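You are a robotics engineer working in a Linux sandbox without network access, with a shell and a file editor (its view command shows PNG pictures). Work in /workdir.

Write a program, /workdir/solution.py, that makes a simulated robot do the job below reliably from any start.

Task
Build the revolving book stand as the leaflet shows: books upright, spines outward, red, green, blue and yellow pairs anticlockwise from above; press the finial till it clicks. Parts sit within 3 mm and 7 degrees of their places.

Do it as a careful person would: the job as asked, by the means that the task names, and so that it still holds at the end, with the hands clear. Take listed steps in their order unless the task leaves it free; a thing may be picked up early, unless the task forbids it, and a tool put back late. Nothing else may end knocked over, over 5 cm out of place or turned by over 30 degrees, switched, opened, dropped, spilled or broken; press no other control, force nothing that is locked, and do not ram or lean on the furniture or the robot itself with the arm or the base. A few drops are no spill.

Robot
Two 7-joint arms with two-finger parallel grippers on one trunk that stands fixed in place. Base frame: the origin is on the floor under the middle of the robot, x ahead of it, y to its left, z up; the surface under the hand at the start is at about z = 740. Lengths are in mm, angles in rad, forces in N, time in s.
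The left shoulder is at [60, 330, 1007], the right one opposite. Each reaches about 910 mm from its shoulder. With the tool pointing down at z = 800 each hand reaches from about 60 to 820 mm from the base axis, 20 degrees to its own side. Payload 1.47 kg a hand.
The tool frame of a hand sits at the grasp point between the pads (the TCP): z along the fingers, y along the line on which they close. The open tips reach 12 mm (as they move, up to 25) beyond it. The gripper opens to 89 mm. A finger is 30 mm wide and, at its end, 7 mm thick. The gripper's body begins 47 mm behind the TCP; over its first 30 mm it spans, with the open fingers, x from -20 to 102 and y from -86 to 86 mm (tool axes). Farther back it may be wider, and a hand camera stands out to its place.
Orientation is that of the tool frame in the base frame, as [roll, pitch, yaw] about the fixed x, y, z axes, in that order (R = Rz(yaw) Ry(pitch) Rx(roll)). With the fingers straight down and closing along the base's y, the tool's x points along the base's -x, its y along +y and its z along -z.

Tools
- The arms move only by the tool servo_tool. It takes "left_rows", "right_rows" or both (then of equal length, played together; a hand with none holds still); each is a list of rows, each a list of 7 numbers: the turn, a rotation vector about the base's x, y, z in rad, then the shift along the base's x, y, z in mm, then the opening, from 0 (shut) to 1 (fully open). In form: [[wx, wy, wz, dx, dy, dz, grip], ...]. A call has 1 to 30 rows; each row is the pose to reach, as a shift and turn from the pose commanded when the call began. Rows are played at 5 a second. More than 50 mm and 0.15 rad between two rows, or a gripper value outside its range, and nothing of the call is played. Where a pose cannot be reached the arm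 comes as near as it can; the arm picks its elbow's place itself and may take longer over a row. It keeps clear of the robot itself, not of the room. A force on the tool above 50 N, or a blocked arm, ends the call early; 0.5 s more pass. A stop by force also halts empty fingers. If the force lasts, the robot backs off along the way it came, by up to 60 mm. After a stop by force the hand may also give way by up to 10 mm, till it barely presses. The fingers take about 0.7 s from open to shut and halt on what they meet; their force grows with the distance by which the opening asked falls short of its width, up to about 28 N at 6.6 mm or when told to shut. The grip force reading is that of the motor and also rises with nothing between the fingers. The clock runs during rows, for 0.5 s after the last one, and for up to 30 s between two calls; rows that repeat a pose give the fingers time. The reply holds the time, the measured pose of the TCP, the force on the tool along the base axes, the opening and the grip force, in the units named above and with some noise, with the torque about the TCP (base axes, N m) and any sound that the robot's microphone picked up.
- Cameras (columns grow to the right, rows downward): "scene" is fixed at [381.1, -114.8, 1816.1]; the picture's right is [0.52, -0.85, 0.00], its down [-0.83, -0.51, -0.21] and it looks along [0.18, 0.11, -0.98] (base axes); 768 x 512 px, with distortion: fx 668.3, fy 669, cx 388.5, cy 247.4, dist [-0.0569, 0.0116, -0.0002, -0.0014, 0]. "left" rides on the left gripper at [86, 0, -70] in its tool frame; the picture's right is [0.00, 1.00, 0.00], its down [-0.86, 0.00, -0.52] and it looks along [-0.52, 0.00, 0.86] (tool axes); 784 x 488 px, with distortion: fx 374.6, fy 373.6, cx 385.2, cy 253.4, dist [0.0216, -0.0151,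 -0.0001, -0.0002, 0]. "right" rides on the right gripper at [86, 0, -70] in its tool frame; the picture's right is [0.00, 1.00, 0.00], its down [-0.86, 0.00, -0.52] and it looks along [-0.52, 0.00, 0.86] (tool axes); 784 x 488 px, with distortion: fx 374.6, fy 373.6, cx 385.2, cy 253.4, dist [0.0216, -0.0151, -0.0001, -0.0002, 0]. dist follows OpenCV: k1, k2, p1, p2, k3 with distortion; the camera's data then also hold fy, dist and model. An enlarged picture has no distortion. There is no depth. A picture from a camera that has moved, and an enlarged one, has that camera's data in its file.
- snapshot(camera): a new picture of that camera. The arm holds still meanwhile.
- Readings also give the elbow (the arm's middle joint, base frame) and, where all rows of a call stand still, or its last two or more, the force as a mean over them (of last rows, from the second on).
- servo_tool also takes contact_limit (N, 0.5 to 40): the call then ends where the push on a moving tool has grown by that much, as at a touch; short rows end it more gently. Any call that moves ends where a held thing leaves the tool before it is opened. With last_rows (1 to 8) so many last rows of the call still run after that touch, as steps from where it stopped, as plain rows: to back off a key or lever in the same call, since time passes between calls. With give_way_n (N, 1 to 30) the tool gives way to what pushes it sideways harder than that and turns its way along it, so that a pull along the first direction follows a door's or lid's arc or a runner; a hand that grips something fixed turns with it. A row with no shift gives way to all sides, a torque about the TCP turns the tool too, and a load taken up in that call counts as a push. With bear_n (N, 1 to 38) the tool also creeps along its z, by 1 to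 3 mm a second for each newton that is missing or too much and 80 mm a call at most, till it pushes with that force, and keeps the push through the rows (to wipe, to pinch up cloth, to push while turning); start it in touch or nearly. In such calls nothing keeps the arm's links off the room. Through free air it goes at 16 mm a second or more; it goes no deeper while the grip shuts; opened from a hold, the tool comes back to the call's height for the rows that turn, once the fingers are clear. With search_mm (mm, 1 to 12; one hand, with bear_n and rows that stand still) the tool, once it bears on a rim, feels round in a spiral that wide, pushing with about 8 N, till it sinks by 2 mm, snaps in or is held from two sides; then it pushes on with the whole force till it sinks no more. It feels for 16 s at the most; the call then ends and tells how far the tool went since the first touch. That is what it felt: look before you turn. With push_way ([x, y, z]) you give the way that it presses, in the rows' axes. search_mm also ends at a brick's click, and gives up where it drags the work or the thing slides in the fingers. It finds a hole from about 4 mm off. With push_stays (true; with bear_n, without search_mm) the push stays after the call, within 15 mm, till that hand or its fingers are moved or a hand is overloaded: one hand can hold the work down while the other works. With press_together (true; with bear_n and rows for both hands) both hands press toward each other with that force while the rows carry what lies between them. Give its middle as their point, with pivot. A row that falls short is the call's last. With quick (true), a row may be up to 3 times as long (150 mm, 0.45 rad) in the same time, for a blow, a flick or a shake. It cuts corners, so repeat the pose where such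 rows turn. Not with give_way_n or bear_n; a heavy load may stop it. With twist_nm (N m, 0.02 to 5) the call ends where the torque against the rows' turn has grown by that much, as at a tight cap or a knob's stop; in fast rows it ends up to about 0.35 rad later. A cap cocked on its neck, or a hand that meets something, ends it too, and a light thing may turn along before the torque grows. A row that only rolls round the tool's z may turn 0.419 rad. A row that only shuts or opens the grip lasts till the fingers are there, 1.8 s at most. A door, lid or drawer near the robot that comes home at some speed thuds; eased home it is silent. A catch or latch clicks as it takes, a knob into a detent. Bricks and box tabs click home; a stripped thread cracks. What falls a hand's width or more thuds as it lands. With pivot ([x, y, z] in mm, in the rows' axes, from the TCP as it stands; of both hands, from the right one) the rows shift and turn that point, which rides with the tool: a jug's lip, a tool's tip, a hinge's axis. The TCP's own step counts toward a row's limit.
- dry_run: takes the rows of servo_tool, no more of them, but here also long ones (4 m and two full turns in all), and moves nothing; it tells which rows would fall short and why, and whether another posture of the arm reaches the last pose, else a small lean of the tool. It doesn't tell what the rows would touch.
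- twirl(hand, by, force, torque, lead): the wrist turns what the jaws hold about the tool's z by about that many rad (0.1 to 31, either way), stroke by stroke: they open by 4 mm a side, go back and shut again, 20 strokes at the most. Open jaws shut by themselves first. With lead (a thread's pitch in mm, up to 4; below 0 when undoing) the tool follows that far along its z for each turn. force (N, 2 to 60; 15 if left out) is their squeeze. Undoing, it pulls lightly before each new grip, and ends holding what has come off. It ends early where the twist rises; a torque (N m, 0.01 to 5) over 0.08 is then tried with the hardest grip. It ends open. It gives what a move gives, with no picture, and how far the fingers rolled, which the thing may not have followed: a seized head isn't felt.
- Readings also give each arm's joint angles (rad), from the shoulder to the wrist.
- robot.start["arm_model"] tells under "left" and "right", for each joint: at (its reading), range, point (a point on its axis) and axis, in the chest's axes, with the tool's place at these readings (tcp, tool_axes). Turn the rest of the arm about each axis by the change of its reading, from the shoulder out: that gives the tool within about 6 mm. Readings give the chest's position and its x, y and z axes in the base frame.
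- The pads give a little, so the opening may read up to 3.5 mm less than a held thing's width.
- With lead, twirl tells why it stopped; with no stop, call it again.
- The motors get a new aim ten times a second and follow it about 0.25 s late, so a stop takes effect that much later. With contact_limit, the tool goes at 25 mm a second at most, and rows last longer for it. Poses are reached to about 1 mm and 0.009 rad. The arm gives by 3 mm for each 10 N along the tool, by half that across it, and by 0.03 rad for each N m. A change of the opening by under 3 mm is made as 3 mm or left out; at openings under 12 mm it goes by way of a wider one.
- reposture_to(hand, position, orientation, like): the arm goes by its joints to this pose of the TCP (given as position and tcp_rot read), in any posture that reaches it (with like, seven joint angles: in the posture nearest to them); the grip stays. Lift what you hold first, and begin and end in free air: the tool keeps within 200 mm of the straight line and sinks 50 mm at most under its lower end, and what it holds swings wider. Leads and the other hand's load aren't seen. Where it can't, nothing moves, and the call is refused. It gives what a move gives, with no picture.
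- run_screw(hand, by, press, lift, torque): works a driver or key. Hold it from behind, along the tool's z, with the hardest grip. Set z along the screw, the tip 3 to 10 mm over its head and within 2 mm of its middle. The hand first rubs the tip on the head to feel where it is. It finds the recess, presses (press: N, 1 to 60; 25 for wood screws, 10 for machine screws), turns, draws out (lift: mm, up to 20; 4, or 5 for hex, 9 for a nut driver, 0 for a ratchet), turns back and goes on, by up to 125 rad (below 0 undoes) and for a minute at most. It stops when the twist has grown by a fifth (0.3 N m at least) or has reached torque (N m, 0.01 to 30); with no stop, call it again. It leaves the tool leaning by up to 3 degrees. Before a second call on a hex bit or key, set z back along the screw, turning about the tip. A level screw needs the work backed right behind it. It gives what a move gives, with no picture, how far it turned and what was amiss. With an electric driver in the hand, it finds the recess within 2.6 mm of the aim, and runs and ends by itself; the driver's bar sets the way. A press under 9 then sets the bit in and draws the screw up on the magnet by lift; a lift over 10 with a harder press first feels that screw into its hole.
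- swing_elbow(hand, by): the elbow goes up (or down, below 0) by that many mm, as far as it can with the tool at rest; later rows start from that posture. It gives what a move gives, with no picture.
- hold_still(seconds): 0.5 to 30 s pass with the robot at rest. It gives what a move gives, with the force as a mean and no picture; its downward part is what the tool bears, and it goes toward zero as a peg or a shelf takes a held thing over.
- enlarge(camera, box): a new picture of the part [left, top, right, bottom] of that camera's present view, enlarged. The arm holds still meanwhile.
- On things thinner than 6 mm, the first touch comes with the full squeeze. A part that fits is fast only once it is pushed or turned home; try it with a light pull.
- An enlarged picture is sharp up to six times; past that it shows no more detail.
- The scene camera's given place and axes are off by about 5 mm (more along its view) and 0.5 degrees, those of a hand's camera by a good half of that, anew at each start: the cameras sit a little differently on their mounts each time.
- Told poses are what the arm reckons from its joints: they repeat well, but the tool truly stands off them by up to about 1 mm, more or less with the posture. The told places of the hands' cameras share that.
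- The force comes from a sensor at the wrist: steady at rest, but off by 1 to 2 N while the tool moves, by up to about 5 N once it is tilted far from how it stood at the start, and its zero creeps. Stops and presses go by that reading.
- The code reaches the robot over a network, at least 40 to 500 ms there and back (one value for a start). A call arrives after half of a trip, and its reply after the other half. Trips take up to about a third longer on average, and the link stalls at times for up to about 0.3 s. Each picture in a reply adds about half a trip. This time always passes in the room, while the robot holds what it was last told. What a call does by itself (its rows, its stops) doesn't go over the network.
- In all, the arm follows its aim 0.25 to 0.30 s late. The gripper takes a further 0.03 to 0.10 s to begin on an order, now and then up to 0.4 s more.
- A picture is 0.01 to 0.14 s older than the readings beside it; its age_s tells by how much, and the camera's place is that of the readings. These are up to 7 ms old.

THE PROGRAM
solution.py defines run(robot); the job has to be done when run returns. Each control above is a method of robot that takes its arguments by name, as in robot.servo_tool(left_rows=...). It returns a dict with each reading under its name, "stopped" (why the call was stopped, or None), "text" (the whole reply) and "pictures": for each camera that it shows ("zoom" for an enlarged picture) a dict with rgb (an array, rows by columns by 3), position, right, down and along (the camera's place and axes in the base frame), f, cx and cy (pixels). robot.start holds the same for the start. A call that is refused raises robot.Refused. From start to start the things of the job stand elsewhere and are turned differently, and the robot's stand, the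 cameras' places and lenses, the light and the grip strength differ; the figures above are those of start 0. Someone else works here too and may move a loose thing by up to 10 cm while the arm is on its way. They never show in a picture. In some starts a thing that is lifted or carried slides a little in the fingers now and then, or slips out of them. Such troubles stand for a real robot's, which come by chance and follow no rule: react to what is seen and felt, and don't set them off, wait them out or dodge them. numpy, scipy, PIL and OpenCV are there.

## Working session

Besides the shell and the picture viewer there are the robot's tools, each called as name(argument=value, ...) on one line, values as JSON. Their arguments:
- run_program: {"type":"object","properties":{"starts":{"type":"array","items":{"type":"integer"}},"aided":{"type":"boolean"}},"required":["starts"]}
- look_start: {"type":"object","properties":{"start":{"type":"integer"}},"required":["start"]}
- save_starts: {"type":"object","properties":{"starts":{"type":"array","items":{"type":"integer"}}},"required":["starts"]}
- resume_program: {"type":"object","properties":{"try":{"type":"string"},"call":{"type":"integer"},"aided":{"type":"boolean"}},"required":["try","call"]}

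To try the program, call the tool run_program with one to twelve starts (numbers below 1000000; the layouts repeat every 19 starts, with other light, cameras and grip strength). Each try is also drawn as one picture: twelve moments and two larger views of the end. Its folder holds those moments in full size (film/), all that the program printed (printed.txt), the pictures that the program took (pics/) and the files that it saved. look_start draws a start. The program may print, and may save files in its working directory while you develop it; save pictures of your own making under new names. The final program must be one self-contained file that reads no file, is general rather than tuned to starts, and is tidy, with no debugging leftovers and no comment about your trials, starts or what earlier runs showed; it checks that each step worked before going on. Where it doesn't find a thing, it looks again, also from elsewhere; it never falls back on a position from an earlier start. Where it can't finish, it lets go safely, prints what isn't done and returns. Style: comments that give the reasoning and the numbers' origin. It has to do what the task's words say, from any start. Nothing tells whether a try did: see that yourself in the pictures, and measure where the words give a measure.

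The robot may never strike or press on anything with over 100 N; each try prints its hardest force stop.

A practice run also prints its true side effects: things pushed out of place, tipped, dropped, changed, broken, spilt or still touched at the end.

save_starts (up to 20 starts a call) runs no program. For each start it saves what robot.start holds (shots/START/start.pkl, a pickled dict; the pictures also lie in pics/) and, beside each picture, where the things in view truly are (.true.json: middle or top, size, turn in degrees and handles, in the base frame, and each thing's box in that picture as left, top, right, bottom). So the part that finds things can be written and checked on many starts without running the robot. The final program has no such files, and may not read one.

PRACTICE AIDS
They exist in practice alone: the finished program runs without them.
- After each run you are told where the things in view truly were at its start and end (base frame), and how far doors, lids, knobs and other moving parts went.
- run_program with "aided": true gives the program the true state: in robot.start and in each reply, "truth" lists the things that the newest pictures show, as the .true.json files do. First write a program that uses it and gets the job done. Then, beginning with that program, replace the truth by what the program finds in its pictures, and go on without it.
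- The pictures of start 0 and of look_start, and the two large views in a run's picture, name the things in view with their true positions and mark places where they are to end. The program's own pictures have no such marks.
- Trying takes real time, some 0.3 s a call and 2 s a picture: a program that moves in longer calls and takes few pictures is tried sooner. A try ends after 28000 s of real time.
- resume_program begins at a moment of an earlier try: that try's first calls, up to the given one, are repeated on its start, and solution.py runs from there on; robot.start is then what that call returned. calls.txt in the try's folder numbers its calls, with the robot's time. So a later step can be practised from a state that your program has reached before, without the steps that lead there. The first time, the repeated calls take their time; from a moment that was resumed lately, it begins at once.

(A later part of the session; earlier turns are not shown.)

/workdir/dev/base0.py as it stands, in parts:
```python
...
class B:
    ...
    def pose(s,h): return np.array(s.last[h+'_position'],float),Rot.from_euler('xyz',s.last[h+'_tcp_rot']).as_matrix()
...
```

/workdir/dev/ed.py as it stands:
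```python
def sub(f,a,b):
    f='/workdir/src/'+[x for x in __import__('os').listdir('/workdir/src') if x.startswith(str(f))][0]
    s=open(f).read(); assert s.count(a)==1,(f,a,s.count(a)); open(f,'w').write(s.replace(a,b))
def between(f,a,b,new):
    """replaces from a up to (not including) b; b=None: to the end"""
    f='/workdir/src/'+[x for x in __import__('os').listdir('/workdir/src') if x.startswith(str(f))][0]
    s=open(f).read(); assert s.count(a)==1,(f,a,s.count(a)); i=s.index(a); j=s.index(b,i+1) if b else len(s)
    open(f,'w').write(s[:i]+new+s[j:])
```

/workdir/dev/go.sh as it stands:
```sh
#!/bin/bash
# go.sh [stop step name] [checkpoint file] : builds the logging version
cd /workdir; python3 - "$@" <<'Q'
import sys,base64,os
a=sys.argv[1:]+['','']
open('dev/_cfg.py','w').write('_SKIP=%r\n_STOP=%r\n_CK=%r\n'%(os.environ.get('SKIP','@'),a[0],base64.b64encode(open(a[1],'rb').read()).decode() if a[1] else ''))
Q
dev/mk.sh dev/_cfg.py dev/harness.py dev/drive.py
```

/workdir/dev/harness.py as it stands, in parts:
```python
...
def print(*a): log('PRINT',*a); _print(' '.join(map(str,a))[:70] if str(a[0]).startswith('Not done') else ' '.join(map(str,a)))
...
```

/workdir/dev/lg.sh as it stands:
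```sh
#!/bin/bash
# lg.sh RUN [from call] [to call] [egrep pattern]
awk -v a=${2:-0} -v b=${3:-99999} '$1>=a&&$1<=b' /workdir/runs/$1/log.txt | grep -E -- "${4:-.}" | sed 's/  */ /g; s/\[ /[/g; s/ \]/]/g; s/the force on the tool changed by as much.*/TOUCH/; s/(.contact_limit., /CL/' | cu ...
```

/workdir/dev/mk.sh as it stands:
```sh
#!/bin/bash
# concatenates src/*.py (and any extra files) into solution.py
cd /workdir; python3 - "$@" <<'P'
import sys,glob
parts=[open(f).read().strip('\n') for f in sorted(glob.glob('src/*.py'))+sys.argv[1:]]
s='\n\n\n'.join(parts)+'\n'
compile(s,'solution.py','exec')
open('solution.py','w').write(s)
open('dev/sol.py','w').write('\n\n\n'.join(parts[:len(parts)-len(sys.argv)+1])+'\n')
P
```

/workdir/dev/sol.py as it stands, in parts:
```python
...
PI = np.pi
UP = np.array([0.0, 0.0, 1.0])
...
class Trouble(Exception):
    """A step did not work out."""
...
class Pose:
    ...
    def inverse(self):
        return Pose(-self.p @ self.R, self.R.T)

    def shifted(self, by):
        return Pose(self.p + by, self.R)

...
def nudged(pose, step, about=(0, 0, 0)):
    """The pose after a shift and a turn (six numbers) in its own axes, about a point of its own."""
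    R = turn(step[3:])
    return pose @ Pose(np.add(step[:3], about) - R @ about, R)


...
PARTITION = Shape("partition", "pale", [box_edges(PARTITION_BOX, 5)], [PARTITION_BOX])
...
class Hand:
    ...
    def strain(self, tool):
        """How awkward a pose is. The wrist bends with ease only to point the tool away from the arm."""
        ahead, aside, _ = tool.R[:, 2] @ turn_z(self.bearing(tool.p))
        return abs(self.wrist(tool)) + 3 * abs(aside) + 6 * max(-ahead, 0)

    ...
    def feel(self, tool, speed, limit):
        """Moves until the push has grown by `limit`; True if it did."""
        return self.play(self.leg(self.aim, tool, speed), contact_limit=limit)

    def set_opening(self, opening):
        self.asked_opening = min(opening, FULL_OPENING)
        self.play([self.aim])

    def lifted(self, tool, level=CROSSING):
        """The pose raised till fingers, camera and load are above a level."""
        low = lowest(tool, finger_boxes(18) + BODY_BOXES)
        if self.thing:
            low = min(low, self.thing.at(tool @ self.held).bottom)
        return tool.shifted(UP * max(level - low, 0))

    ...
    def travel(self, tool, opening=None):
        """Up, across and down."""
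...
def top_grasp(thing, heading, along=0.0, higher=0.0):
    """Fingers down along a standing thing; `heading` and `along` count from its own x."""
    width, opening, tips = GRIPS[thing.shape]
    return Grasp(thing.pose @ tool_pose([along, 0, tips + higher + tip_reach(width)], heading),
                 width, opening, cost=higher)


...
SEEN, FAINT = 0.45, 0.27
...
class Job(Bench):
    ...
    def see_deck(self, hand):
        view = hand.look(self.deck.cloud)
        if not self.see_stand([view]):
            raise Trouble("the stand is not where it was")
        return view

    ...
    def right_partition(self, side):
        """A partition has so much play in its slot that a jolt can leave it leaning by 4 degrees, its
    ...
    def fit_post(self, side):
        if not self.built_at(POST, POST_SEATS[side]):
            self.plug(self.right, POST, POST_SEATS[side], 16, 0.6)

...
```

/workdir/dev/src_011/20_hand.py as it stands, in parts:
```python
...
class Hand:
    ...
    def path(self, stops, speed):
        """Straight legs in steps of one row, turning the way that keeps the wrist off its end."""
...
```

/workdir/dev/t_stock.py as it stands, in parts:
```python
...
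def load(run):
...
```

```bash
cd /workdir && python3 - <<'E'
import sys; sys.path.insert(0,'dev')
from ed import *
between('40','    def right_partition(self, side):','    def fit_post(','''    def right_partition(self, side):
        """A partition has so much play in its slot that a jolt can leave its top 6 mm off, and its
        middle nearly 3. The fingers, closed almost onto it, set it up again. It may rock over to
        either side once more, so each try aims a little further against the lean."""
        hand, name = self.left, f"partition {side + 1}"
        thing = [thing for thing in self.built if thing.shape is PARTITION][side]
        heading, beyond = min((0, PI), key=lambda heading: hand.strain(top_grasp(thing, heading))), 0
        for _ in range(9):
            hand.travel(hand.lifted(top_grasp(thing, heading)), opening=26)
            view = self.see_deck(hand)
            fit = max((self.fit(thing, [view], 0.4, 0.3, 0.008, 0.01, nudged(thing.pose, [0, 0, 0, lean, 0, 0], 4.5 * UP))
                       for lean in (0, -0.07, 0.07)), key=lambda fit: fit.support)
            off = (thing.pose.inverse() @ fit.pose)(PARTITION.size * UP)[1]
            if fit.support > SEEN and abs(off) < 3:
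                return
            beyond -= 0.7 * np.sign(off)
            # The tips stay 3 mm above the books.
            if hand.feel(top_grasp(thing, heading, higher=19).shifted(beyond * thing.pose.R[:, 1]), 25, 4):
                raise Trouble(f"the fingers met something on their way to {name}")
            hand.set_opening(6.5)
            hand.set_opening(26)
        self.flaws[name] = f"{name} was not seen to stand upright"

''')
E
W=200 dev/lg.sh 041_start158 785 803 | head -40; W=260 dev/lg.sh 041_start158 0 800 'RESTOCK' | cut -c1-420
```

```text
785 1203 fit#615 top deck [208] s=0.96 [471.8 13.05 861.] yaw 1.85 lean [-0.19 0.14] step [-0.54 -0.29 -0.] [-0.14 -0.18 -0.08]
785 1203 STEP the finial
786 1204 . l swi 1 [0 0 0] -> [472.1, 13.3, 975.9] F [0.6, -0.2, -0.6] o 50.40 j357 [0.6 -0.12 0.78] 
787 1206 . l ser 6 [146.5 60.3 -30.] -> [619.8, 74.0, 945.7] F [0.3, -0.5, -0.4] o 31.20 j357 [0.54 -0.31 0.07] 
788 1208 . l swi 1 [0 0 0] -> [619.3, 73.8, 946.0] F [0.2, -0.3, -0.4] o 31.20 j357 [0.33 -0.18 0.01] 
789 1208 fit#616 finial [209] s=0.12 [635.79 113.79 750.3] yaw -17.60 lean [72.4 -17.6] step [0.7 1.41 3.98] [-12.57 0. -0.]
789 1208 fit#617 finial [209] s=0.19 [643. 111.15 741.24] yaw 0.00 lean [0.01 0.01] step [-3.42 1.27 1.24] [-0.01 0.01 -0.]
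789 1208 fit#618 finial [209] s=0.13 [638.52 103.05 753.42] yaw 30.76 lean [58.51 30.92] step [-1.68 1.14 3.75] [-30.92 -0. -0.]
789 1208 fit#619 finial [209] s=0.22 [652.06 103.76 756.32] yaw 96.12 lean [-6.43 81.79] step [-5.16 1.23 8.02] [-36.29 0. -0.]
789 1208 fit#620 finial [209] s=0.09 [655.64 99.71 750.77] yaw 146.33 lean [-56.18 33.21] step [1.56 4.01 -0.87] [-26.46 0. 0.]
789 1208 fit#621 finial [209] s=0.18 [665.41 111.22 753.24] yaw 179.27 lean [-83.62 0.73] step [-0.28 -1.54 -5.05] [0.73 0.03 -0.]
789 1208 fit#622 finial [209] s=0.29 [652.5 125.63 755.06] yaw -124.64 lean [-34.45 -54.81] step [-2.35 -3.87 -3.01] [4.66 -0. -0.]
789 1208 fit#623 finial [209] s=0.17 [648.76 127.72 751.93] yaw -80.88 lean [8.84 -79.36] step [0.5 5.4 -1.26] [21. -0. 0.]
789 1208 PRINT the finial, attempt 1: the finial is not where it was seen
790 1213 . l ser 16 [0.3 40. 14.] -> [619.3, 113.5, 960.3] F [0.3, -0.5, -0.6] o 88.80 j357 [-0.01 0.01 1.93] 
792 1216 . l ser 12 [39.8 -38.5 -0.] -> [659.0, 75.4, 960.2] F [0.2, -0.4, -0.7] o 88.80 j357 [0.22 -0.14 0.5] 
794 1220 . l ser 12 [-37.3 -41.4 -0.1] -> [622.0, 33.8, 960.3] F [0.4, -0.4, -0.7] o 88.80 j357 [0.48 -0.29 -0.87] 
796 1224 . l ser 12 [-42.4 35.6 -0.] -> [579.4, 69.5, 959.8] F [0.3, -0.2, -0.6] o 88.80 j357 [0.81 -0.37 -2.33] 
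797 1225 . l swi 1 [0 0 0] -> [579.4, 69.2, 959.9] F [0.3, -0.5, -0.7] o 88.80 j357 [0.62 -0.27 -2.4] 
798 1225 fit#624 top deck [210, 211, 212, 213] s=0.89 [472.19 12.54 861.92] yaw 1.91 lean [-0.06 0.08] step [0.39 -0.53 0.93] [0.07 0.13 0.06]
798 1225 fit#625 finial [210, 211, 212, 213] s=0.35 [647.95 124.84 744.13] yaw 0.00 lean [0.03 0.04] step [-4.04 2.85 4.13] [-0.04 0.03 0.]
798 1225 fit#626 finial [210, 211, 212, 213] s=0.32 [648.15 124.3 737.18] yaw -0.00 lean [0.04 -0.] step [-3.84 2.3 -2.82] [0. 0.04 0.]
798 1225 fit#627 finial [210, 211, 212, 213] s=0.57 [642.89 128.82 752.12] yaw -38.02 lean [51.34 -38.19] step [-0.21 -2.76 1.57] [38.19 0.17 0.]
798 1225 fit#628 finial [210, 211, 212, 213] s=0.30 [644.98 116.73 752.15] yaw 58.93 lean [30.87 58.35] step [-0.4 3.16 5.91] [1.07 0.01 0.]
798 1225 fit#629 finial [210, 211, 212, 213] s=0.21 [657.89 106.78 754.76] yaw 114.48 lean [-24.25 64.84] step [-2.11 1.01 -2.44] [5.56 0.01 0.]
798 1225 fit#630 finial [210, 211, 212, 213] s=0.21 [664.96 133.71 755.02] yaw -148.93 lean [-58.21 -31.22] step [-2.71 -3.67 -1.5] [-31.22 0.01 -0.]
798 1225 fit#631 finial [210, 211, 212, 213] s=0.24 [659.51 126.91 762.03] yaw -140.31 lean [-50.17 -39.21] step [-10.23 -1.36 3.92] [20.43 0.01 -0.]
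798 1225 fit#632 finial [210, 211, 212, 213] s=0.58 [642.85 128.89 752.27] yaw -39.23 lean [50.62 -38.74] step [-0.22 1.05 2.43] [-20.89 0.13 0.]
798 1225 fit#633 finial [210, 211, 212, 213] s=0.28 [660.59 132.23 751.84] yaw -133.06 lean [-23.15 -36.02] step [-7.64 -0.7 1.03] [3.29 -7.4 -0.]
798 1225 fit#634 finial [210, 211, 212, 213] s=0.30 [660.47 129.36 761.48] yaw -132.44 lean [-42.17 -47.34] step [-6.63 0.31 3.29] [5.78 -2.35 -0.]
798 1225 fit#635 finial [210, 211, 212, 213] s=0.32 [657.68 115.36 744.85] yaw 31.64 lean [-11.79 23.17] step [2.74 -2.84 4.2] [-8.93 6.96 -0.]
798 1225 fit#636 finial [210, 211, 212, 213] s=0.36 [646.5 122.58 733.48] yaw 32.99 lean [3.22 8.48] step [-1.83 5.33 -4.87] [-5.11 7.38 0.]
798 1225 fit#637 finial [210, 211, 212, 213] s=0.26 [651.98 124.57 772.92] yaw 91.70 lean [-3.92 -28.95] step [4.52 0.76 -2.31] [2.38 -1.84 -0.]
798 1225 fit#638 finial [210, 211, 212, 213] s=0.30 [648.4 125.79 765.47] yaw 92.61 lean [0.56 -5.99] step [-4.64 2.31 4.88] [0.68 4.48 0.]
798 1225 fit#639 finial [210, 211, 212, 213] s=0.30 [653.4 123.86 767.38] yaw 78.72 lean [7.04 -23.51] step [-0.08 -2.78 2.96] [-0.85 -3.96 -0.]
798 1225 fit#640 finial [210, 211, 212, 213] s=0.22 [650.53 124.44 771.55] yaw 75.99 lean [-3.68 -1.32] step [-3.79 3.76 -0.89] [-3.81 1.14 -0.]
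798 1225 fit#641 finial [210, 211, 212, 213] s=0.27 [652.98 124.01 768.98] yaw 98.35 lean [7.79 -16.78] step [1.79 -3.38 0.98] [3.64 6.48 -0.]
798 1225 fit#642 finial [210, 211, 212, 213] s=0.24 [650.56 124.43 771.59] yaw 97.21 lean [-3.42 -1.27] step [-3.26 1.42 -1.34] [-3.57 0.75 0.]
798 1225 fit#643 finial [210, 211, 212, 213] s=0.00 [432.2 48.32 757.35] yaw 141.39 lean [-51.66 35.26] step [0. 0. 0.] [0. 0. 0.]
798 1225 fit#644 finial [210, 211, 212, 213] s=0.00 [432.34 47.83 760.82] yaw 142.51 lean [-52.51 37.49] step [0. 0. 0.] [0. 0. 0.]
17 28 RESTOCK missing [] 2 post [430. -141. 753.] 0; post [430. -253. 754.] 0; post [430. -309. 754.] -0; post [430. -197. 754.] -0; red book [588. -246. 752.] -155; yellow book [513. -196. 751.] -179; yellow book [485. -381. 744.] 92; red book [606. -195. 735
33 65 RESTOCK missing [('finial', None)] 3 bearing ring [579. 206. 738.] 0; partition [515. 211. 739.] 85; partition [471. 214. 740.] 87; partition [428. 217. 741.] 86; partition [385. 222. 747.] 86; top deck [444. 364. 743.] -4; lower deck [610. 352. 742.] -4
48 109 RESTOCK missing [] 3 finial [473. 121. 749.] 179 up [-0.99 0. -0.11]; bearing ring [581. 206. 748.] 0; partition [392. 218. 749.] 86; partition [518. 210. 748.] 86; partition [434. 216. 748.] 86; partition [476. 213. 748.] 86; top deck [449. 363. 748.] 
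177 330 RESTOCK missing [] 3 post [431. -141. 750.] -0; post [431. -253. 751.] -0; post [431. -197. 750.] 0; post [431. -309. 751.] -0; red book [588. -246. 748.] -155; yellow book [513. -197. 749.] -179; yellow book [485. -381. 740.] 92; red book [606. -196. 
722 1105 RESTOCK missing [] 3 finial [633. 118. 751.] -30 up [-1. 0. -0.]; top deck [449. 363. 748.] -4
798 1225 RESTOCK missing [] 3 finial [643. 129. 752.] -39 up [-0.99 0. -0.1]
```

```bash
cd /workdir && dev/go.sh "the top deck" runs/041_start149/ck_768.pkl
```

```text
(no output)
```

resume_program(try="041_start149", call=768)

```text
start 149: the program ran to its end; ended at 1145 s after 17 calls; force stops 0; side effects: none; picture: runs/046_start149/film.png
truly, at the start (base frame, mm): weighted foot middle [476.0, -55.0, 818.0], turned -173.0 degrees; bearing ring middle [598.0, 49.0, 744.0], turned -99.0 degrees; lower deck middle [569.0, 294.0, 795.0], turned -90.0 degrees; top deck middle [403.0, 294.0, 759.0], turned -90.0 degrees; partition middle [357.0, 146.0, 792.0], turned -90.0 degrees; turned post middle [380.0, -191.0, 799.0], turned -90.0 degrees; miniature book middle [555.0, -246.0, 783.0], turned -87.0 degrees; miniature book middle [435.0, -311.0, 783.0], turned 92.0 degrees; partition middle [399.0, 146.0, 792.0], turned -90.0 degrees; turned post middle [380.0, -247.0, 799.0], turned -90.0 degrees; miniature book middle [463.0, -188.0, 783.0], turned -94.0 degrees; miniature book middle [491.0, -422.0, 775.0], turned -63.0 degrees; partition middle [441.0, 146.0, 792.0], turned -90.0 degrees; turned post middle [380.0, -303.0, 799.0], turned -90.0 degrees; miniature book middle [543.0, -355.0, 783.0], turned 162.0 degrees; miniature book middle [539.0, -191.0,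 783.0], turned -79.0 degrees
truly, at the end (base frame, mm): weighted foot middle [485.0, -41.0, 818.0], turned -171.0 degrees; lower deck middle [485.0, -40.0, 813.0], turned -85.0 degrees; top deck middle [403.0, 294.0, 759.0], turned -90.0 degrees; partition middle [475.0, -85.0, 815.0], turned -85.0 degrees; turned post middle [415.0, 19.0, 821.0], turned 28.0 degrees; miniature book middle [444.0, -83.0, 816.0], turned -86.0 degrees; miniature book middle [441.0, -51.0, 816.0], turned -85.0 degrees; partition middle [441.0, -29.0, 816.0], turned 5.0 degrees; turned post middle [555.0, -100.0, 821.0], turned -108.0 degrees; miniature book middle [496.0, -84.0, 816.0], turned 4.0 degrees; miniature book middle [528.0, -82.0, 816.0], turned 4.0 degrees; partition middle [530.0, -50.0, 815.0], turned 5.0 degrees; turned post middle [426.0, -110.0, 821.0], turned 162.0 degrees; miniature book middle [529.0, -28.0, 816.0], turned 94.0 degrees; miniature book middle [527.0, 3.0, 816.0], turned 94.0 degrees; partition middle [495.0, 5.0, 815.0], turned 95.0 degrees
```

```bash
cd /workdir && W=130 dev/lg.sh 046_start149 768 890 'STEP|PRINT|CL|contact|s=0.[89].*' | grep -v "lower deck" | head -30; dev/go.sh
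```

```text
768 0 STEP checking partition 3
770 1123 fit#2 partition [0] s=0.86 [439.33 -29.54 772.28] yaw -175.28 lean [1.24 -3.92] step [-0.68 -0.1 -0.16] [0.01 -0.86 -0.06
771 1127 . l ser 14 [0.1 1. -67.] CL4) -> [439.0, -28.9, 879.0] F [0.9, 0.0, -0.6] o 26.00 j357 [0.43 -0.15 0.95] 
776 1131 fit#6 partition [1] s=0.93 [439.47 -29.36 772.76] yaw -175.22 lean [1.18 -2.64] step [-0.76 -0.62 -0.2] [1.03 -0.93 0.54]
777 1135 . l ser 14 [0. 2.2 -66.4] CL4) -> [439.3, -27.6, 878.9] F [0.6, -0.6, -0.6] o 26.00 j357 [0.42 -0.14 0.93] 
782 1140 fit#9 partition [2] s=0.84 [439.72 -29.69 773.4] yaw -175.37 lean [0.84 2.23] step [-0.83 -1.5 -0.13] [1.69 -1.05 0.2]
782 1140 fit#11 partition [2] s=0.82 [439.88 -29.95 773.32] yaw -175.61 lean [0.73 2.5] step [-0.89 1.34 -0.22] [-2.04 -0.96 -0.01
782 1140 STEP checking partition 4
785 1145 fit#13 partition [3] s=0.90 [474.43 -85.02 773.92] yaw 94.80 lean [0.17 0.47] step [-0.05 -0.09 0.02] [0.48 0. 0.23]
```

```bash
cd /workdir && export OMP_NUM_THREADS=1 OPENBLAS_NUM_THREADS=1 && cat > dev/t_top.py <<'E'
import pickle,glob,numpy as np
out=[]
for f in sorted(glob.glob('/workdir/runs/04[01]_*/dump.pkl')):
    F=pickle.load(open(f,'rb'))['fits']
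    for i in range(len(F)-3):
        if F[i]['shape']=='lower deck' and all(F[i+k]['shape']=='partition' and F[i+k]['views']==F[i]['views'] and len(F[i]['views'])==1 for k in (1,2,3)):
            b=max(F[i+1:i+4],key=lambda x:x['support']); p0,R0=F[i+1]['guess']; p,R=b['pose']
            out.append(round(float((R0.T@(p+R[:,2]*89-p0))[1]),1))
print(sorted(out))
E
python3 dev/t_top.py
```

```text
[-6.4, -6.3, -6.2, -6.0, -5.9, -5.5, -5.3, -1.1, -0.8, -0.7, -0.7, -0.6, -0.6, -0.6, -0.6, -0.6, -0.6, -0.6, -0.6, -0.6, -0.6, -0.5, -0.5, -0.5, -0.5, -0.5, -0.5, -0.5, -0.5, -0.5, -0.5, -0.5, -0.5, -0.4, -0.4, -0.4, -0.4, -0.4, -0.4, -0.3, -0.3, -0.3, -0.3, -0.2, -0.2, -0.1, -0.1, -0.1, -0.1, 0.0, 0.0, -0.0, -0.0, 0.1, 0.1, 0.1, 0.1, 0.1, 0.1, 0.1, 0.1, 0.2, 0.2, 0.2, 0.2, 0.2, 0.2, 0.2, 0.2, 0.2, 0.2, 0.2, 0.2, 0.2, 0.2, 0.2, 0.2, 0.2, 0.3, 0.3, 0.3, 0.3, 0.3, 0.3, 0.3, 0.4, 0.4, 0.4, 0.4, 0.5, 0.5, 0.5, 0.6, 0.6, 0.6, 0.6, 0.6, 0.7, 0.7, 0.8, 0.9, 0.9, 1.0, 4.6, 5.6, 5.7, 5.9, 6.0, 6.1, 6.2, 6.6]
```

```bash
cd /workdir && sed -i 's/if fit.support > SEEN and abs(off) < 3:/if fit.support > SEEN and abs(off) < 2:/' src/40_job.py && dev/go.sh && cp -r src keep/src_047
```

```text
(no output)
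```

run_program(starts=[161,162,163,164,165,166,167,168,169,170,171,172])

```text
start 161: the program ran to its end; ended at 1225 s after 820 calls; force stops 0; side effects: none; picture: runs/047_start161/film.png
truly, at the start (base frame, mm): weighted foot middle [383.0, -84.0, 818.0], turned -71.0 degrees; bearing ring middle [490.0, 105.0, 752.0], turned -156.0 degrees; lower deck middle [518.0, 243.0, 795.0], turned -90.0 degrees; top deck middle [352.0, 243.0, 759.0], turned -90.0 degrees; partition middle [305.0, 95.0, 792.0], turned -90.0 degrees; turned post middle [330.0, -241.0, 799.0], turned -90.0 degrees; miniature book middle [505.0, -296.0, 783.0], turned -87.0 degrees; miniature book middle [425.0, -413.0, 783.0], turned -72.0 degrees; partition middle [347.0, 95.0, 792.0], turned -90.0 degrees; turned post middle [330.0, -297.0, 799.0], turned -90.0 degrees; miniature book middle [430.0, -236.0, 783.0], turned 131.0 degrees; miniature book middle [505.0, -412.0, 783.0], turned -86.0 degrees; partition middle [389.0, 95.0, 792.0], turned -90.0 degrees; turned post middle [330.0, -353.0, 799.0], turned -90.0 degrees; miniature book middle [593.0, -366.0, 775.0], turned -157.0 degrees; miniature book middle [505.0, -238.0, 783.0], turned -92.0 degrees
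truly, at the end (base frame, mm): weighted foot middle [383.0, -84.0, 818.0], turned -71.0 degrees; bearing ring middle [383.0, -84.0, 762.0], turned -162.0 degrees; lower deck middle [383.0, -83.0, 813.0], turned -89.0 degrees; top deck middle [383.0, -83.0, 873.0], turned -89.0 degrees; partition middle [370.0, -127.0, 815.0], turned -89.0 degrees; turned post middle [447.0, -17.0, 821.0], turned -89.0 degrees; miniature book middle [339.0, -91.0, 816.0], turned -89.0 degrees; miniature book middle [339.0, -123.0, 816.0], turned -89.0 degrees; partition middle [339.0, -70.0, 815.0], turned 1.0 degrees; turned post middle [317.0, -20.0, 821.0], turned 25.0 degrees; miniature book middle [423.0, -128.0, 816.0], turned 2.0 degrees; partition middle [427.0, -96.0, 815.0], turned 1.0 degrees; turned post middle [319.0, -149.0, 821.0], turned 136.0 degrees; partition middle [396.0, -39.0, 815.0], turned 91.0 degrees; turned post middle [449.0, -147.0, 821.0], turned 24.0 degrees; miniature book middle [375.0, -38.0, 816.0], turned -179.0 degrees

start 162: the program ran to its end; ended at 1207 s after 789 calls; force stops 0; side effects: none; picture: runs/047_start162/film.png
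truly, at the start (base frame, mm): weighted foot middle [447.0, -92.0, 818.0], turned -87.0 degrees; bearing ring middle [297.0, 4.0, 744.0], turned 33.0 degrees; lower deck middle [518.0, 243.0, 795.0], turned -90.0 degrees; top deck middle [352.0, 243.0, 759.0], turned -90.0 degrees; partition middle [305.0, 95.0, 792.0], turned -90.0 degrees; turned post middle [330.0, -241.0, 799.0], turned -90.0 degrees; miniature book middle [505.0, -296.0, 783.0], turned -87.0 degrees; miniature book middle [278.0, -476.0, 775.0], turned 27.0 degrees; partition middle [347.0, 95.0, 792.0], turned -90.0 degrees; turned post middle [330.0, -297.0, 799.0], turned -90.0 degrees; miniature book middle [413.0, -238.0, 783.0], turned -94.0 degrees; miniature book middle [592.0, -353.0, 775.0], turned 6.0 degrees; partition middle [389.0, 95.0, 792.0], turned -90.0 degrees; turned post middle [330.0, -353.0, 799.0], turned -90.0 degrees; miniature book middle [445.0, -351.0, 783.0], turned -24.0 degrees; miniature book middle [505.0, -238.0, 783.0], turned -92.0 degrees
truly, at the end (base frame, mm): weighted foot middle [447.0, -92.0, 818.0], turned -87.0 degrees; bearing ring middle [447.0, -92.0, 762.0], turned 33.0 degrees; lower deck middle [447.0, -92.0, 813.0], turned -87.0 degrees; top deck middle [447.0, -92.0, 873.0], turned -87.0 degrees; partition middle [436.0, -136.0, 815.0], turned -87.0 degrees; turned post middle [379.0, -30.0, 821.0], turned 25.0 degrees; miniature book middle [404.0, -134.0, 816.0], turned -87.0 degrees; miniature book middle [402.0, -102.0, 816.0], turned -87.0 degrees; partition middle [403.0, -80.0, 815.0], turned 3.0 degrees; turned post middle [515.0, -153.0, 821.0], turned 24.0 degrees; miniature book middle [458.0, -136.0, 816.0], turned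 2.0 degrees; miniature book middle [489.0, -134.0, 816.0], turned 2.0 degrees; partition middle [458.0, -47.0, 815.0], turned 93.0 degrees; turned post middle [386.0, -160.0, 821.0], turned 92.0 degrees; miniature book middle [491.0, -81.0, 816.0], turned 93.0 degrees; partition middle [492.0, -103.0, 815.0], turned 3.0 degrees

start 163: the program ran to its end; ended at 2234 s after 1026 calls; force stops 0; side effects: none; picture: runs/047_start163/film.png
truly, at the start (base frame, mm): weighted foot middle [459.0, -75.0, 818.0], turned -171.0 degrees; bearing ring middle [595.0, 2.0, 744.0], turned 5.0 degrees; lower deck middle [565.0, 263.0, 795.0], turned -88.0 degrees; top deck middle [399.0, 257.0, 759.0], turned -88.0 degrees; partition middle [357.0, 107.0, 792.0], turned -88.0 degrees; turned post middle [380.0, -241.0, 799.0], turned -90.0 degrees; miniature book middle [555.0, -296.0, 783.0], turned -87.0 degrees; miniature book middle [463.0, -354.0, 783.0], turned -93.0 degrees; partition middle [399.0, 109.0, 792.0], turned -88.0 degrees; turned post middle [380.0, -297.0, 799.0], turned -90.0 degrees; miniature book middle [463.0, -238.0, 783.0], turned -94.0 degrees; miniature book middle [349.0, -480.0, 775.0], turned 75.0 degrees; partition middle [441.0, 111.0, 792.0], turned -88.0 degrees; turned post middle [380.0, -353.0, 799.0], turned -90.0 degrees; miniature book middle [463.0, -412.0, 783.0], turned -88.0 degrees; miniature book middle [555.0, -238.0, 783.0], turned -92.0 degrees
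truly, at the end (base frame, mm): weighted foot middle [459.0, -75.0, 818.0], turned -171.0 degrees; lower deck middle [459.0, -75.0, 813.0], turned -92.0 degrees; top deck middle [399.0, 257.0, 759.0], turned -88.0 degrees; partition middle [416.0, -60.0, 816.0], turned -2.0 degrees; turned post middle [392.0, -137.0, 822.0], turned 65.0 degrees; miniature book middle [555.0, -296.0, 783.0], turned -87.0 degrees; miniature book middle [463.0, -354.0, 783.0], turned -93.0 degrees; partition middle [444.0, -118.0, 815.0], turned -92.0 degrees; turned post middle [397.0, -8.0, 821.0], turned 13.0 degrees; miniature book middle [463.0, -238.0, 783.0], turned -94.0 degrees; miniature book middle [349.0, -480.0, 775.0], turned 75.0 degrees; partition middle [502.0, -90.0, 816.0], turned -2.0 degrees; turned post middle [412.0, -12.0, 747.0], turned -54.0 degrees; miniature book middle [463.0, -412.0, 783.0], turned -88.0 degrees; miniature book middle [555.0, -238.0, 783.0], turned -92.0 degrees; partition middle [474.0, -32.0, 816.0], turned 88.0 degrees
partition 1, attempt 1: the partition slipped out of the fingers
partition 4, attempt 1: the partition slipped out of the fingers
partition 4, attempt 2: the partition is not where it was seen
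post 2, attempt 1: the post slipped out of the fingers
post 4, attempt 1: no post is in sight
post 4, attempt 2: no post is in sight
post 4, attempt 3: no post is in sight
post 4, attempt 4: the post is not where it was seen
post 4, attempt 5: no post is in sight
post 4, attempt 6: no post is in sight
post 4, attempt 7: no post is in sight
post 4, attempt 8: no post is in sight
post 4, attempt 9: no post is in sight
post 4, attempt 10: no post is in sight
post 4, attempt 11: no post is in sight
post 4, attempt 12: no post is in sight
Not done: post 4, red book 1, red book 2, green book 1, green book 2,

start 164: the program ran to its end; ended at 1706 s after 991 calls; force stops 0; side effects: none; picture: runs/047_start164/film.png
truly, at the start (base frame, mm): weighted foot middle [602.0, -36.0, 818.0], turned 57.0 degrees; bearing ring middle [576.0, 130.0, 752.0], turned -56.0 degrees; lower deck middle [624.0, 293.0, 795.0], turned -92.0 degrees; top deck middle [458.0, 298.0, 759.0], turned -92.0 degrees; partition middle [406.0, 152.0, 792.0], turned -92.0 degrees; turned post middle [430.0, -191.0, 799.0], turned -90.0 degrees; miniature book middle [591.0, -260.0, 783.0], turned -75.0 degrees; miniature book middle [471.0, -303.0, 783.0], turned -168.0 degrees; partition middle [448.0, 150.0, 792.0], turned -92.0 degrees; turned post middle [430.0, -247.0, 799.0], turned -90.0 degrees; miniature book middle [478.0, -198.0, 783.0], turned 89.0 degrees; miniature book middle [369.0, -328.0, 775.0], turned 174.0 degrees; partition middle [490.0, 149.0, 792.0], turned -92.0 degrees; turned post middle [430.0, -303.0, 799.0], turned -90.0 degrees; miniature book middle [591.0, -314.0, 783.0], turned 101.0 degrees; miniature book middle [605.0, -188.0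, 783.0], turned -92.0 degrees
truly, at the end (base frame, mm): lower deck middle [517.0, -59.0, 813.0], turned -88.0 degrees; top deck middle [516.0, -59.0, 873.0], turned -88.0 degrees; turned post middle [584.0, -122.0, 821.0], turned -112.0 degrees; miniature book middle [472.0, -67.0, 816.0], turned -89.0 degrees; miniature book middle [473.0, -99.0, 816.0], turned -88.0 degrees; miniature book middle [526.0, -104.0, 816.0], turned 1.0 degrees; miniature book middle [557.0, -103.0, 816.0], turned 1.0 degrees; partition middle [473.0, -46.0, 815.0], turned 1.0 degrees; turned post middle [450.0, 4.0, 821.0], turned 24.0 degrees; turned post middle [453.0, -126.0, 821.0], turned 69.0 degrees; finial middle [517.0, -59.0, 900.0], turned 124.0 degrees
the bearing ring, attempt 1: the bearing ring slipped out of the fingers
partition 4, attempt 1: the partition slipped out of the fingers
partition 4, attempt 2: the left arm was stopped: stopped in row 1 (left hand): the held thing left the tool; the commanded pose is now the measured one
blue book 2, attempt 1: the blue book slipped out of the fingers
the finial, attempt 1: the finial slipped out of the fingers
the finial, attempt 2: the finial slipped out of the fingers

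start 165: the program ran to its end; ended at 1208 s after 846 calls; force stops 0; side effects: none; picture: runs/047_start165/film.png
truly, at the start (base frame, mm): weighted foot middle [550.0, -133.0, 818.0], turned 36.0 degrees; bearing ring middle [652.0, 14.0, 752.0], turned 97.0 degrees; lower deck middle [668.0, 193.0, 795.0], turned -90.0 degrees; top deck middle [502.0, 193.0, 759.0], turned -90.0 degrees; partition middle [455.0, 45.0, 792.0], turned -90.0 degrees; turned post middle [477.0, -291.0, 799.0], turned -90.0 degrees; miniature book middle [652.0, -347.0, 783.0], turned -87.0 degrees; miniature book middle [745.0, -426.0, 775.0], turned -161.0 degrees; partition middle [497.0, 45.0, 792.0], turned -90.0 degrees; turned post middle [477.0, -347.0, 799.0], turned -90.0 degrees; miniature book middle [525.0, -291.0, 783.0], turned -42.0 degrees; miniature book middle [610.0, -431.0, 783.0], turned -67.0 degrees; partition middle [539.0, 45.0, 792.0], turned -90.0 degrees; turned post middle [476.0, -403.0, 799.0], turned -90.0 degrees; miniature book middle [522.0, -458.0, 783.0], turned 77.0 degrees; miniature book middle [652.0, -289.0, 783.0], turned -92.0 degrees
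truly, at the end (base frame, mm): weighted foot middle [479.0, -112.0, 818.0], turned 34.0 degrees; bearing ring middle [479.0, -112.0, 762.0], turned 91.0 degrees; lower deck middle [479.0, -112.0, 813.0], turned -88.0 degrees; top deck middle [479.0, -112.0, 873.0], turned -88.0 degrees; turned post middle [541.0, -45.0, 821.0], turned -43.0 degrees; partition middle [491.0, -68.0, 815.0], turned 92.0 degrees; turned post middle [411.0, -49.0, 821.0], turned 23.0 degrees; miniature book middle [520.0, -156.0, 816.0], turned 1.0 degrees; miniature book middle [488.0, -157.0, 816.0], turned 2.0 degrees; partition middle [467.0, -156.0, 815.0], turned -88.0 degrees; turned post middle [416.0, -179.0, 821.0], turned 113.0 degrees; partition middle [435.0, -100.0, 815.0], turned 2.0 degrees; turned post middle [545.0, -175.0, 821.0], turned -111.0 degrees; finial middle [479.0, -112.0, 900.0], turned 85.0 degrees

start 166: the program ran to its end; ended at 1274 s after 882 calls; force stops 0; side effects: none; picture: runs/047_start166/film.png
truly, at the start (base frame, mm): weighted foot middle [476.0, -157.0, 818.0], turned 88.0 degrees; bearing ring middle [568.0, 13.0, 752.0], turned 88.0 degrees; lower deck middle [568.0, 193.0, 795.0], turned -90.0 degrees; top deck middle [402.0, 193.0, 759.0], turned -90.0 degrees; partition middle [355.0, 45.0, 792.0], turned -90.0 degrees; turned post middle [380.0, -291.0, 799.0], turned -90.0 degrees; miniature book middle [553.0, -330.0, 783.0], turned 101.0 degrees; miniature book middle [354.0, -539.0, 775.0], turned -159.0 degrees; partition middle [397.0, 45.0, 792.0], turned -90.0 degrees; turned post middle [380.0, -347.0, 799.0], turned -90.0 degrees; miniature book middle [463.0, -288.0, 783.0], turned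 -94.0 degrees; miniature book middle [645.0, -452.0, 775.0], turned 7.0 degrees; partition middle [439.0, 45.0, 792.0], turned -90.0 degrees; turned post middle [380.0, -403.0, 799.0], turned -90.0 degrees; miniature book middle [502.0, -467.0, 783.0], turned -90.0 degrees; miniature book middle [555.0, -288.0, 783.0], turned -92.0 degrees
truly, at the end (base frame, mm): weighted foot middle [460.0, -130.0, 818.0], turned 86.0 degrees; lower deck middle [460.0, -130.0, 813.0], turned -87.0 degrees; top deck middle [460.0, -131.0, 873.0], turned -87.0 degrees; turned post middle [398.0, -198.0, 821.0], turned 92.0 degrees; miniature book middle [417.0, -171.0, 816.0], turned -87.0 degrees; miniature book middle [416.0, -140.0, 816.0], turned -87.0 degrees; partition middle [471.0, -86.0, 815.0], turned 92.0 degrees; turned post middle [522.0, -62.0, 821.0], turned -66.0 degrees; turned post middle [393.0, -68.0, 821.0], turned 48.0 degrees; miniature book middle [503.0, -88.0, 816.0], turned 92.0 degrees; miniature book middle [418.0, -87.0, 816.0], turned -177.0 degrees; miniature book middle [450.0, -86.0, 816.0], turned -178.0 degrees; finial middle [460.0, -130.0, 900.0], turned -41.0 degrees; book board middle [475.0, -375.0, 749.0], turned -90.0 degrees; polishing cloth middle [604.0, -684.0, 767.0], its own corners [[589.0, -669.0, 741.0], [626.0, -777.0, 748.0], [628.0, -625.0, 792.0], [626.0, -566.0, 741.0]], 19% lying open
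the lower deck, attempt 1: no finial is in sight
the top deck, attempt 1: the top deck is not where it was seen

start 167: the program ran to its end; ended at 1746 s after 1119 calls; force stops 0; side effects: none; picture: runs/047_start167/film.png
truly, at the start (base frame, mm): weighted foot middle [532.0, -87.0, 818.0], turned -48.0 degrees; bearing ring middle [540.0, 115.0, 752.0], turned -92.0 degrees; lower deck middle [568.0, 263.0, 795.0], turned -92.0 degrees; top deck middle [402.0, 268.0, 759.0], turned -92.0 degrees; partition middle [350.0, 122.0, 792.0], turned -92.0 degrees; turned post middle [380.0, -241.0, 799.0], turned -90.0 degrees; miniature book middle [555.0, -296.0, 783.0], turned -87.0 degrees; miniature book middle [318.0, -341.0, 775.0], turned 165.0 degrees; partition middle [392.0, 120.0, 792.0], turned -92.0 degrees; turned post middle [380.0, -297.0, 799.0], turned -90.0 degrees; miniature book middle [463.0, -238.0, 783.0], turned -94.0 degrees; miniature book middle [652.0, -341.0, 775.0], turned -119.0 degrees; partition middle [434.0, 119.0, 792.0], turned -92.0 degrees; turned post middle [380.0, -353.0, 799.0], turned -90.0 degrees; miniature book middle [463.0, -412.0, 783.0], turned -88.0 degrees; miniature book middle [555.0, -238.0, 783.0], turned -92.0 degrees
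truly, at the end (base frame, mm): weighted foot middle [519.0, -68.0, 818.0], turned -46.0 degrees; bearing ring middle [519.0, -68.0, 762.0], turned -92.0 degrees; lower deck middle [519.0, -68.0, 813.0], turned -89.0 degrees; top deck middle [520.0, -68.0, 873.0], turned -89.0 degrees; partition middle [476.0, -55.0, 815.0], turned 1.0 degrees; turned post middle [456.0, -134.0, 821.0], turned 91.0 degrees; miniature book middle [475.0, -108.0, 816.0], turned -89.0 degrees; miniature book middle [475.0, -76.0, 816.0], turned -89.0 degrees; turned post middle [585.0, -132.0, 821.0], turned -144.0 degrees; miniature book middle [528.0, -113.0, 816.0], turned 1.0 degrees; miniature book middle [559.0, -113.0, 816.0], turned 1.0 degrees; partition middle [563.0, -81.0, 815.0], turned 1.0 degrees; turned post middle [453.0, -4.0, 821.0], turned 24.0 degrees; miniature book middle [563.0, -28.0, 816.0], turned 91.0 degrees; miniature book middle [564.0, -60.0, 816.0], turned 91.0 degrees; partition middle [506.0, -112.0, 815.0], turned -89.0 degrees
the lower deck, attempt 1: no finial is in sight
post 4, attempt 1: the post slipped out of the fingers
red book 2, attempt 1: the right arm met something
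green book 1, attempt 1: the green book slipped out of the fingers
green book 2, attempt 1: the book is not where it was seen
green book 2, attempt 2: the green book slipped out of the fingers

start 168: the program ran to its end; ended at 1327 s after 859 calls; force stops 0; side effects: none; picture: runs/047_start168/film.png
truly, at the start (base frame, mm): weighted foot middle [476.0, -55.0, 818.0], turned -173.0 degrees; bearing ring middle [598.0, 49.0, 744.0], turned -99.0 degrees; lower deck middle [569.0, 294.0, 795.0], turned -90.0 degrees; top deck middle [403.0, 294.0, 759.0], turned -90.0 degrees; partition middle [357.0, 146.0, 792.0], turned -90.0 degrees; turned post middle [380.0, -191.0, 799.0], turned -90.0 degrees; miniature book middle [555.0, -246.0, 783.0], turned -87.0 degrees; miniature book middle [435.0, -311.0, 783.0], turned 92.0 degrees; partition middle [399.0, 146.0, 792.0], turned -90.0 degrees; turned post middle [380.0, -247.0, 799.0], turned -90.0 degrees; miniature book middle [463.0, -188.0, 783.0], turned -94.0 degrees; miniature book middle [491.0, -422.0, 775.0], turned -63.0 degrees; partition middle [441.0, 146.0, 792.0], turned -90.0 degrees; turned post middle [380.0, -303.0, 799.0], turned -90.0 degrees; miniature book middle [543.0, -355.0, 783.0], turned 162.0 degrees; miniature book middle [539.0, -191.0, 783.0], turned -79.0 degrees
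truly, at the end (base frame, mm): weighted foot middle [485.0, -41.0, 818.0], turned -171.0 degrees; lower deck middle [485.0, -41.0, 813.0], turned -90.0 degrees; top deck middle [485.0, -41.0, 873.0], turned -90.0 degrees; turned post middle [550.0, 24.0, 821.0], turned -90.0 degrees; miniature book middle [440.0, -80.0, 816.0], turned -90.0 degrees; miniature book middle [440.0, -48.0, 816.0], turned -90.0 degrees; turned post middle [419.0, -106.0, 821.0], turned 157.0 degrees; miniature book middle [493.0, -85.0, 816.0], turned 0.0 degrees; miniature book middle [524.0, -86.0, 816.0], turned -1.0 degrees; partition middle [471.0, -85.0, 815.0], turned -90.0 degrees; turned post middle [420.0, 24.0, 821.0], turned 23.0 degrees; partition middle [442.0, -28.0, 815.0], turned 0.0 degrees; turned post middle [550.0, -106.0, 821.0], turned 45.0 degrees; miniature book middle [445.0, 5.0, 816.0], turned -180.0 degrees; finial middle [485.0, -41.0, 900.0], turned 143.0 degrees; polishing cloth middle [604.0, -584.0, 767.0], its own corners [[589.0, -569.0, 741.0], [626.0, -677.0, 748.0], [627.0, -525.0, 792.0], [626.0, -466.0, 741.0]], 19% lying open
the foot, attempt 1: the foot slipped out of the fingers
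red book 1, attempt 1: the red book slipped out of the fingers
the finial, attempt 1: the finial slipped out of the fingers

start 169: the program ran to its end; ended at 1398 s after 890 calls; force stops 0; side effects: none; picture: runs/047_start169/film.png
truly, at the start (base frame, mm): weighted foot middle [490.0, -96.0, 818.0], turned -80.0 degrees; bearing ring middle [579.0, 103.0, 752.0], turned 172.0 degrees; lower deck middle [568.0, 243.0, 795.0], turned -90.0 degrees; top deck middle [402.0, 243.0, 759.0], turned -90.0 degrees; partition middle [355.0, 95.0, 792.0], turned -90.0 degrees; turned post middle [380.0, -241.0, 799.0], turned -90.0 degrees; miniature book middle [555.0, -296.0, 783.0], turned -87.0 degrees; miniature book middle [351.0, -483.0, 775.0], turned 37.0 degrees; partition middle [397.0, 95.0, 792.0], turned -90.0 degrees; turned post middle [380.0, -297.0, 799.0], turned -90.0 degrees; miniature book middle [421.0, -234.0, 783.0], turned 165.0 degrees; miniature book middle [652.0, -335.0, 775.0], turned 27.0 degrees; partition middle [439.0, 95.0, 792.0], turned -90.0 degrees; turned post middle [380.0, -353.0, 799.0], turned -90.0 degrees; miniature book middle [540.0, -482.0, 775.0], turned -34.0 degrees; miniature book middle [555.0, -238.0, 783.0], turned -92.0 degrees
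truly, at the end (base frame, mm): weighted foot middle [491.0, -88.0, 818.0], turned -79.0 degrees; lower deck middle [491.0, -88.0, 813.0], turned -177.0 degrees; top deck middle [491.0, -88.0, 873.0], turned -87.0 degrees; turned post middle [429.0, -156.0, 821.0], turned 160.0 degrees; miniature book middle [447.0, -130.0, 816.0], turned -87.0 degrees; miniature book middle [446.0, -98.0, 816.0], turned -87.0 degrees; partition middle [502.0, -44.0, 815.0], turned 93.0 degrees; turned post middle [552.0, -19.0, 821.0], turned -64.0 degrees; miniature book middle [535.0, -78.0, 816.0], turned 93.0 degrees; miniature book middle [533.0, -46.0, 816.0], turned 93.0 degrees; turned post middle [423.0, -26.0, 821.0], turned 49.0 degrees; miniature book middle [481.0, -43.0, 816.0], turned -177.0 degrees; miniature book middle [448.0, -45.0, 816.0], turned -177.0 degrees; finial middle [491.0, -88.0, 900.0], turned -24.0 degrees; polishing cloth middle [604.0, -634.0, 767.0], its own corners [[589.0, -619.0, 741.0], [626.0, -727.0, 748.0], [628.0, -575.0, 792.0], [626.0, -516.0, 741.0]], 19% lying open; book board middle [475.0, -325.0, 749.0], turned -90.0 degrees
the lower deck, attempt 1: the lower deck slipped out of the fingers
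post 4, attempt 1: the post slipped out of the fingers
the finial, attempt 1: the finial slipped out of the fingers

start 170: the program ran to its end; ended at 2982 s after 1947 calls; force stops 0; side effects: none; picture: runs/047_start170/film.png
truly, at the start (base frame, mm): weighted foot middle [515.0, -93.0, 818.0], turned 106.0 degrees; bearing ring middle [526.0, 115.0, 752.0], turned 73.0 degrees; lower deck middle [568.0, 243.0, 795.0], turned -90.0 degrees; top deck middle [402.0, 243.0, 759.0], turned -90.0 degrees; partition middle [355.0, 95.0, 792.0], turned -90.0 degrees; turned post middle [380.0, -241.0, 799.0], turned -90.0 degrees; miniature book middle [543.0, -308.0, 783.0], turned -11.0 degrees; miniature book middle [558.0, -372.0, 783.0], turned -1.0 degrees; partition middle [397.0, 95.0, 792.0], turned -90.0 degrees; turned post middle [380.0, -297.0, 799.0], turned -90.0 degrees; miniature book middle [463.0, -238.0, 783.0], turned -94.0 degrees; miniature book middle [540.0, -481.0, 775.0], turned -94.0 degrees; partition middle [439.0, 95.0, 792.0], turned -90.0 degrees; turned post middle [380.0, -353.0, 799.0], turned -90.0 degrees; miniature book middle [466.0, -481.0, 775.0], turned 119.0 degrees; miniature book middle [555.0, -238.0, 783.0], turned -92.0 degrees
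truly, at the end (base frame, mm): lower deck middle [508.0, -83.0, 813.0], turned -132.0 degrees; top deck middle [509.0, -83.0, 877.0], turned -133.0 degrees; partition middle [485.0, -43.0, 824.0], turned -43.0 degrees; turned post middle [416.0, -88.0, 821.0], turned -155.0 degrees; miniature book middle [448.0, -82.0, 816.0], turned -132.0 degrees; miniature book middle [470.0, -59.0, 816.0], turned -133.0 degrees; turned post middle [504.0, 9.0, 821.0], turned -20.0 degrees; miniature book middle [507.0, -143.0, 816.0], turned -42.0 degrees; miniature book middle [484.0, -121.0, 816.0], turned -43.0 degrees; turned post middle [600.0, -80.0, 822.0], turned -87.0 degrees; partition middle [469.0, -106.0, 815.0], turned -132.0 degrees; turned post middle [512.0, -175.0, 821.0], turned 175.0 degrees; miniature book middle [510.0, -23.0, 816.0], turned 138.0 degrees; finial middle [510.0, -84.0, 903.0], turned 138.0 degrees; polishing cloth middle [604.0, -634.0, 767.0], its own corners [[589.0, -619.0, 741.0], [626.0, -727.0, 748.0], [628.0, -575.0, 792.0], [626.0, -516.0, 741.0]], 19% lying open; book board middle [475.0, -325.0, 749.0], turned -90.0 degrees
the lower deck, attempt 1: the finial is not where it was seen
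post 3, attempt 1: the post slipped out of the fingers
the top deck, attempt 1: the top deck does not go down the spindle
the top deck, attempt 2: the top deck does not go down the spindle
the top deck, attempt 3: the top deck does not go down the spindle
the finial, attempt 1: the finial slipped out of the fingers
the finial, attempt 2: the finial does not go down the spindle
the finial, attempt 3: the finial does not go down the spindle
the finial, attempt 4: the finial does not go down the spindle
the finial, attempt 5: the finial does not go down the spindle
the finial, attempt 6: the finial does not go down the spindle
the finial, attempt 7: the finial has not clicked home
the finial, attempt 8: the finial has not clicked home
the finial, attempt 9: the finial has not clicked home
the finial, attempt 10: the finial has not clicked home
the finial, attempt 11: the finial has not clicked home
the finial, attempt 12: the finial has not clicked home
Not done: the finial

start 171: the program ran to its end; ended at 1235 s after 895 calls; force stops 0; side effects: none; picture: runs/047_start171/film.png
truly, at the start (base frame, mm): weighted foot middle [565.0, -20.0, 818.0], turned 164.0 degrees; bearing ring middle [703.0, 57.0, 744.0], turned -129.0 degrees; lower deck middle [668.0, 306.0, 795.0], turned -93.0 degrees; top deck middle [502.0, 313.0, 759.0], turned -93.0 degrees; partition middle [448.0, 168.0, 792.0], turned -93.0 degrees; turned post middle [480.0, -191.0, 799.0], turned -90.0 degrees; miniature book middle [655.0, -246.0, 783.0], turned -87.0 degrees; miniature book middle [753.0, -347.0, 775.0], turned -32.0 degrees; partition middle [490.0, 166.0, 792.0], turned -93.0 degrees; turned post middle [480.0, -247.0, 799.0], turned -90.0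 degrees; miniature book middle [537.0, -184.0, 783.0], turned 145.0 degrees; miniature book middle [574.0, -415.0, 775.0], turned 85.0 degrees; partition middle [532.0, 164.0, 792.0], turned -93.0 degrees; turned post middle [480.0, -303.0, 799.0], turned -90.0 degrees; miniature book middle [537.0, -303.0, 783.0], turned 77.0 degrees; miniature book middle [655.0, -188.0, 783.0], turned -92.0 degrees
truly, at the end (base frame, mm): weighted foot middle [501.0, -23.0, 818.0], turned 166.0 degrees; bearing ring middle [501.0, -23.0, 762.0], turned -131.0 degrees; lower deck middle [501.0, -22.0, 813.0], turned -88.0 degrees; top deck middle [501.0, -23.0, 873.0], turned -88.0 degrees; turned post middle [563.0, 45.0, 821.0], turned -65.0 degrees; miniature book middle [458.0, -64.0, 816.0], turned -88.0 degrees; miniature book middle [456.0, -32.0, 816.0], turned -88.0 degrees; turned post middle [439.0, -90.0, 821.0], turned 91.0 degrees; miniature book middle [511.0, -66.0, 816.0], turned 2.0 degrees; miniature book middle [544.0, -65.0, 816.0], turned 2.0 degrees; turned post middle [568.0, -84.0, 821.0], turned 11.0 degrees; miniature book middle [544.0, 19.0, 816.0], turned 92.0 degrees; miniature book middle [545.0, -13.0, 816.0], turned 92.0 degrees; partition middle [489.0, -66.0, 815.0], turned -88.0 degrees; turned post middle [434.0, 40.0, 821.0], turned 159.0 degrees; miniature book middle [492.0, 22.0, 816.0], turned -178.0 degrees
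post 2, attempt 1: the post slipped out of the fingers
post 4, attempt 1: the post is not where it was seen

start 172: the program ran to its end; ended at 1220 s after 846 calls; force stops 0; side effects: none; picture: runs/047_start172/film.png
truly, at the start (base frame, mm): weighted foot middle [374.0, -179.0, 818.0], turned 20.0 degrees; bearing ring middle [479.0, 15.0, 752.0], turned -72.0 degrees; lower deck middle [513.0, 170.0, 795.0], turned -86.0 degrees; top deck middle [347.0, 158.0, 759.0], turned -86.0 degrees; partition middle [311.0, 7.0, 792.0], turned -86.0 degrees; turned post middle [322.0, -337.0, 799.0], turned -89.0 degrees; miniature book middle [498.0, -389.0, 783.0], turned -86.0 degrees; miniature book middle [604.0, -557.0, 775.0], turned -155.0 degrees; partition middle [353.0, 10.0, 792.0], turned -86.0 degrees; turned post middle [323.0, -393.0, 799.0], turned -89.0 degrees; miniature book middle [370.0, -334.0, 783.0], turned 35.0 degrees; miniature book middle [285.0, -589.0, 775.0], turned -111.0 degrees; partition middle [395.0, 13.0, 792.0], turned -86.0 degrees; turned post middle [324.0, -449.0, 799.0], turned -89.0 degrees; miniature book middle [477.0, -490.0, 783.0], turned 45.0 degrees; miniature book middle [497.0, -331.0, 783.0], turned -91.0 degrees
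truly, at the end (base frame, mm): weighted foot middle [377.0, -166.0, 818.0], turned 18.0 degrees; lower deck middle [377.0, -166.0, 813.0], turned -88.0 degrees; top deck middle [377.0, -166.0, 873.0], turned -88.0 degrees; partition middle [365.0, -210.0, 815.0], turned 92.0 degrees; turned post middle [310.0, -103.0, 821.0], turned 25.0 degrees; miniature book middle [333.0, -206.0, 816.0], turned -89.0 degrees; miniature book middle [333.0, -176.0, 816.0], turned -89.0 degrees; partition middle [333.0, -154.0, 815.0], turned 2.0 degrees; turned post middle [440.0, -99.0, 821.0], turned -65.0 degrees; miniature book middle [418.0, -209.0, 816.0], turned 1.0 degrees; miniature book middle [386.0, -210.0, 816.0], turned 1.0 degrees; partition middle [389.0, -122.0, 815.0], turned 92.0 degrees; turned post middle [314.0, -232.0, 821.0], turned 137.0 degrees; miniature book middle [421.0, -156.0, 816.0], turned 91.0 degrees; miniature book middle [421.0, -125.0, 816.0], turned 92.0 degrees; partition middle [421.0, -178.0, 815.0], turned 2.0 degrees
partition 3, attempt 1: the partition does not sit in its place
```

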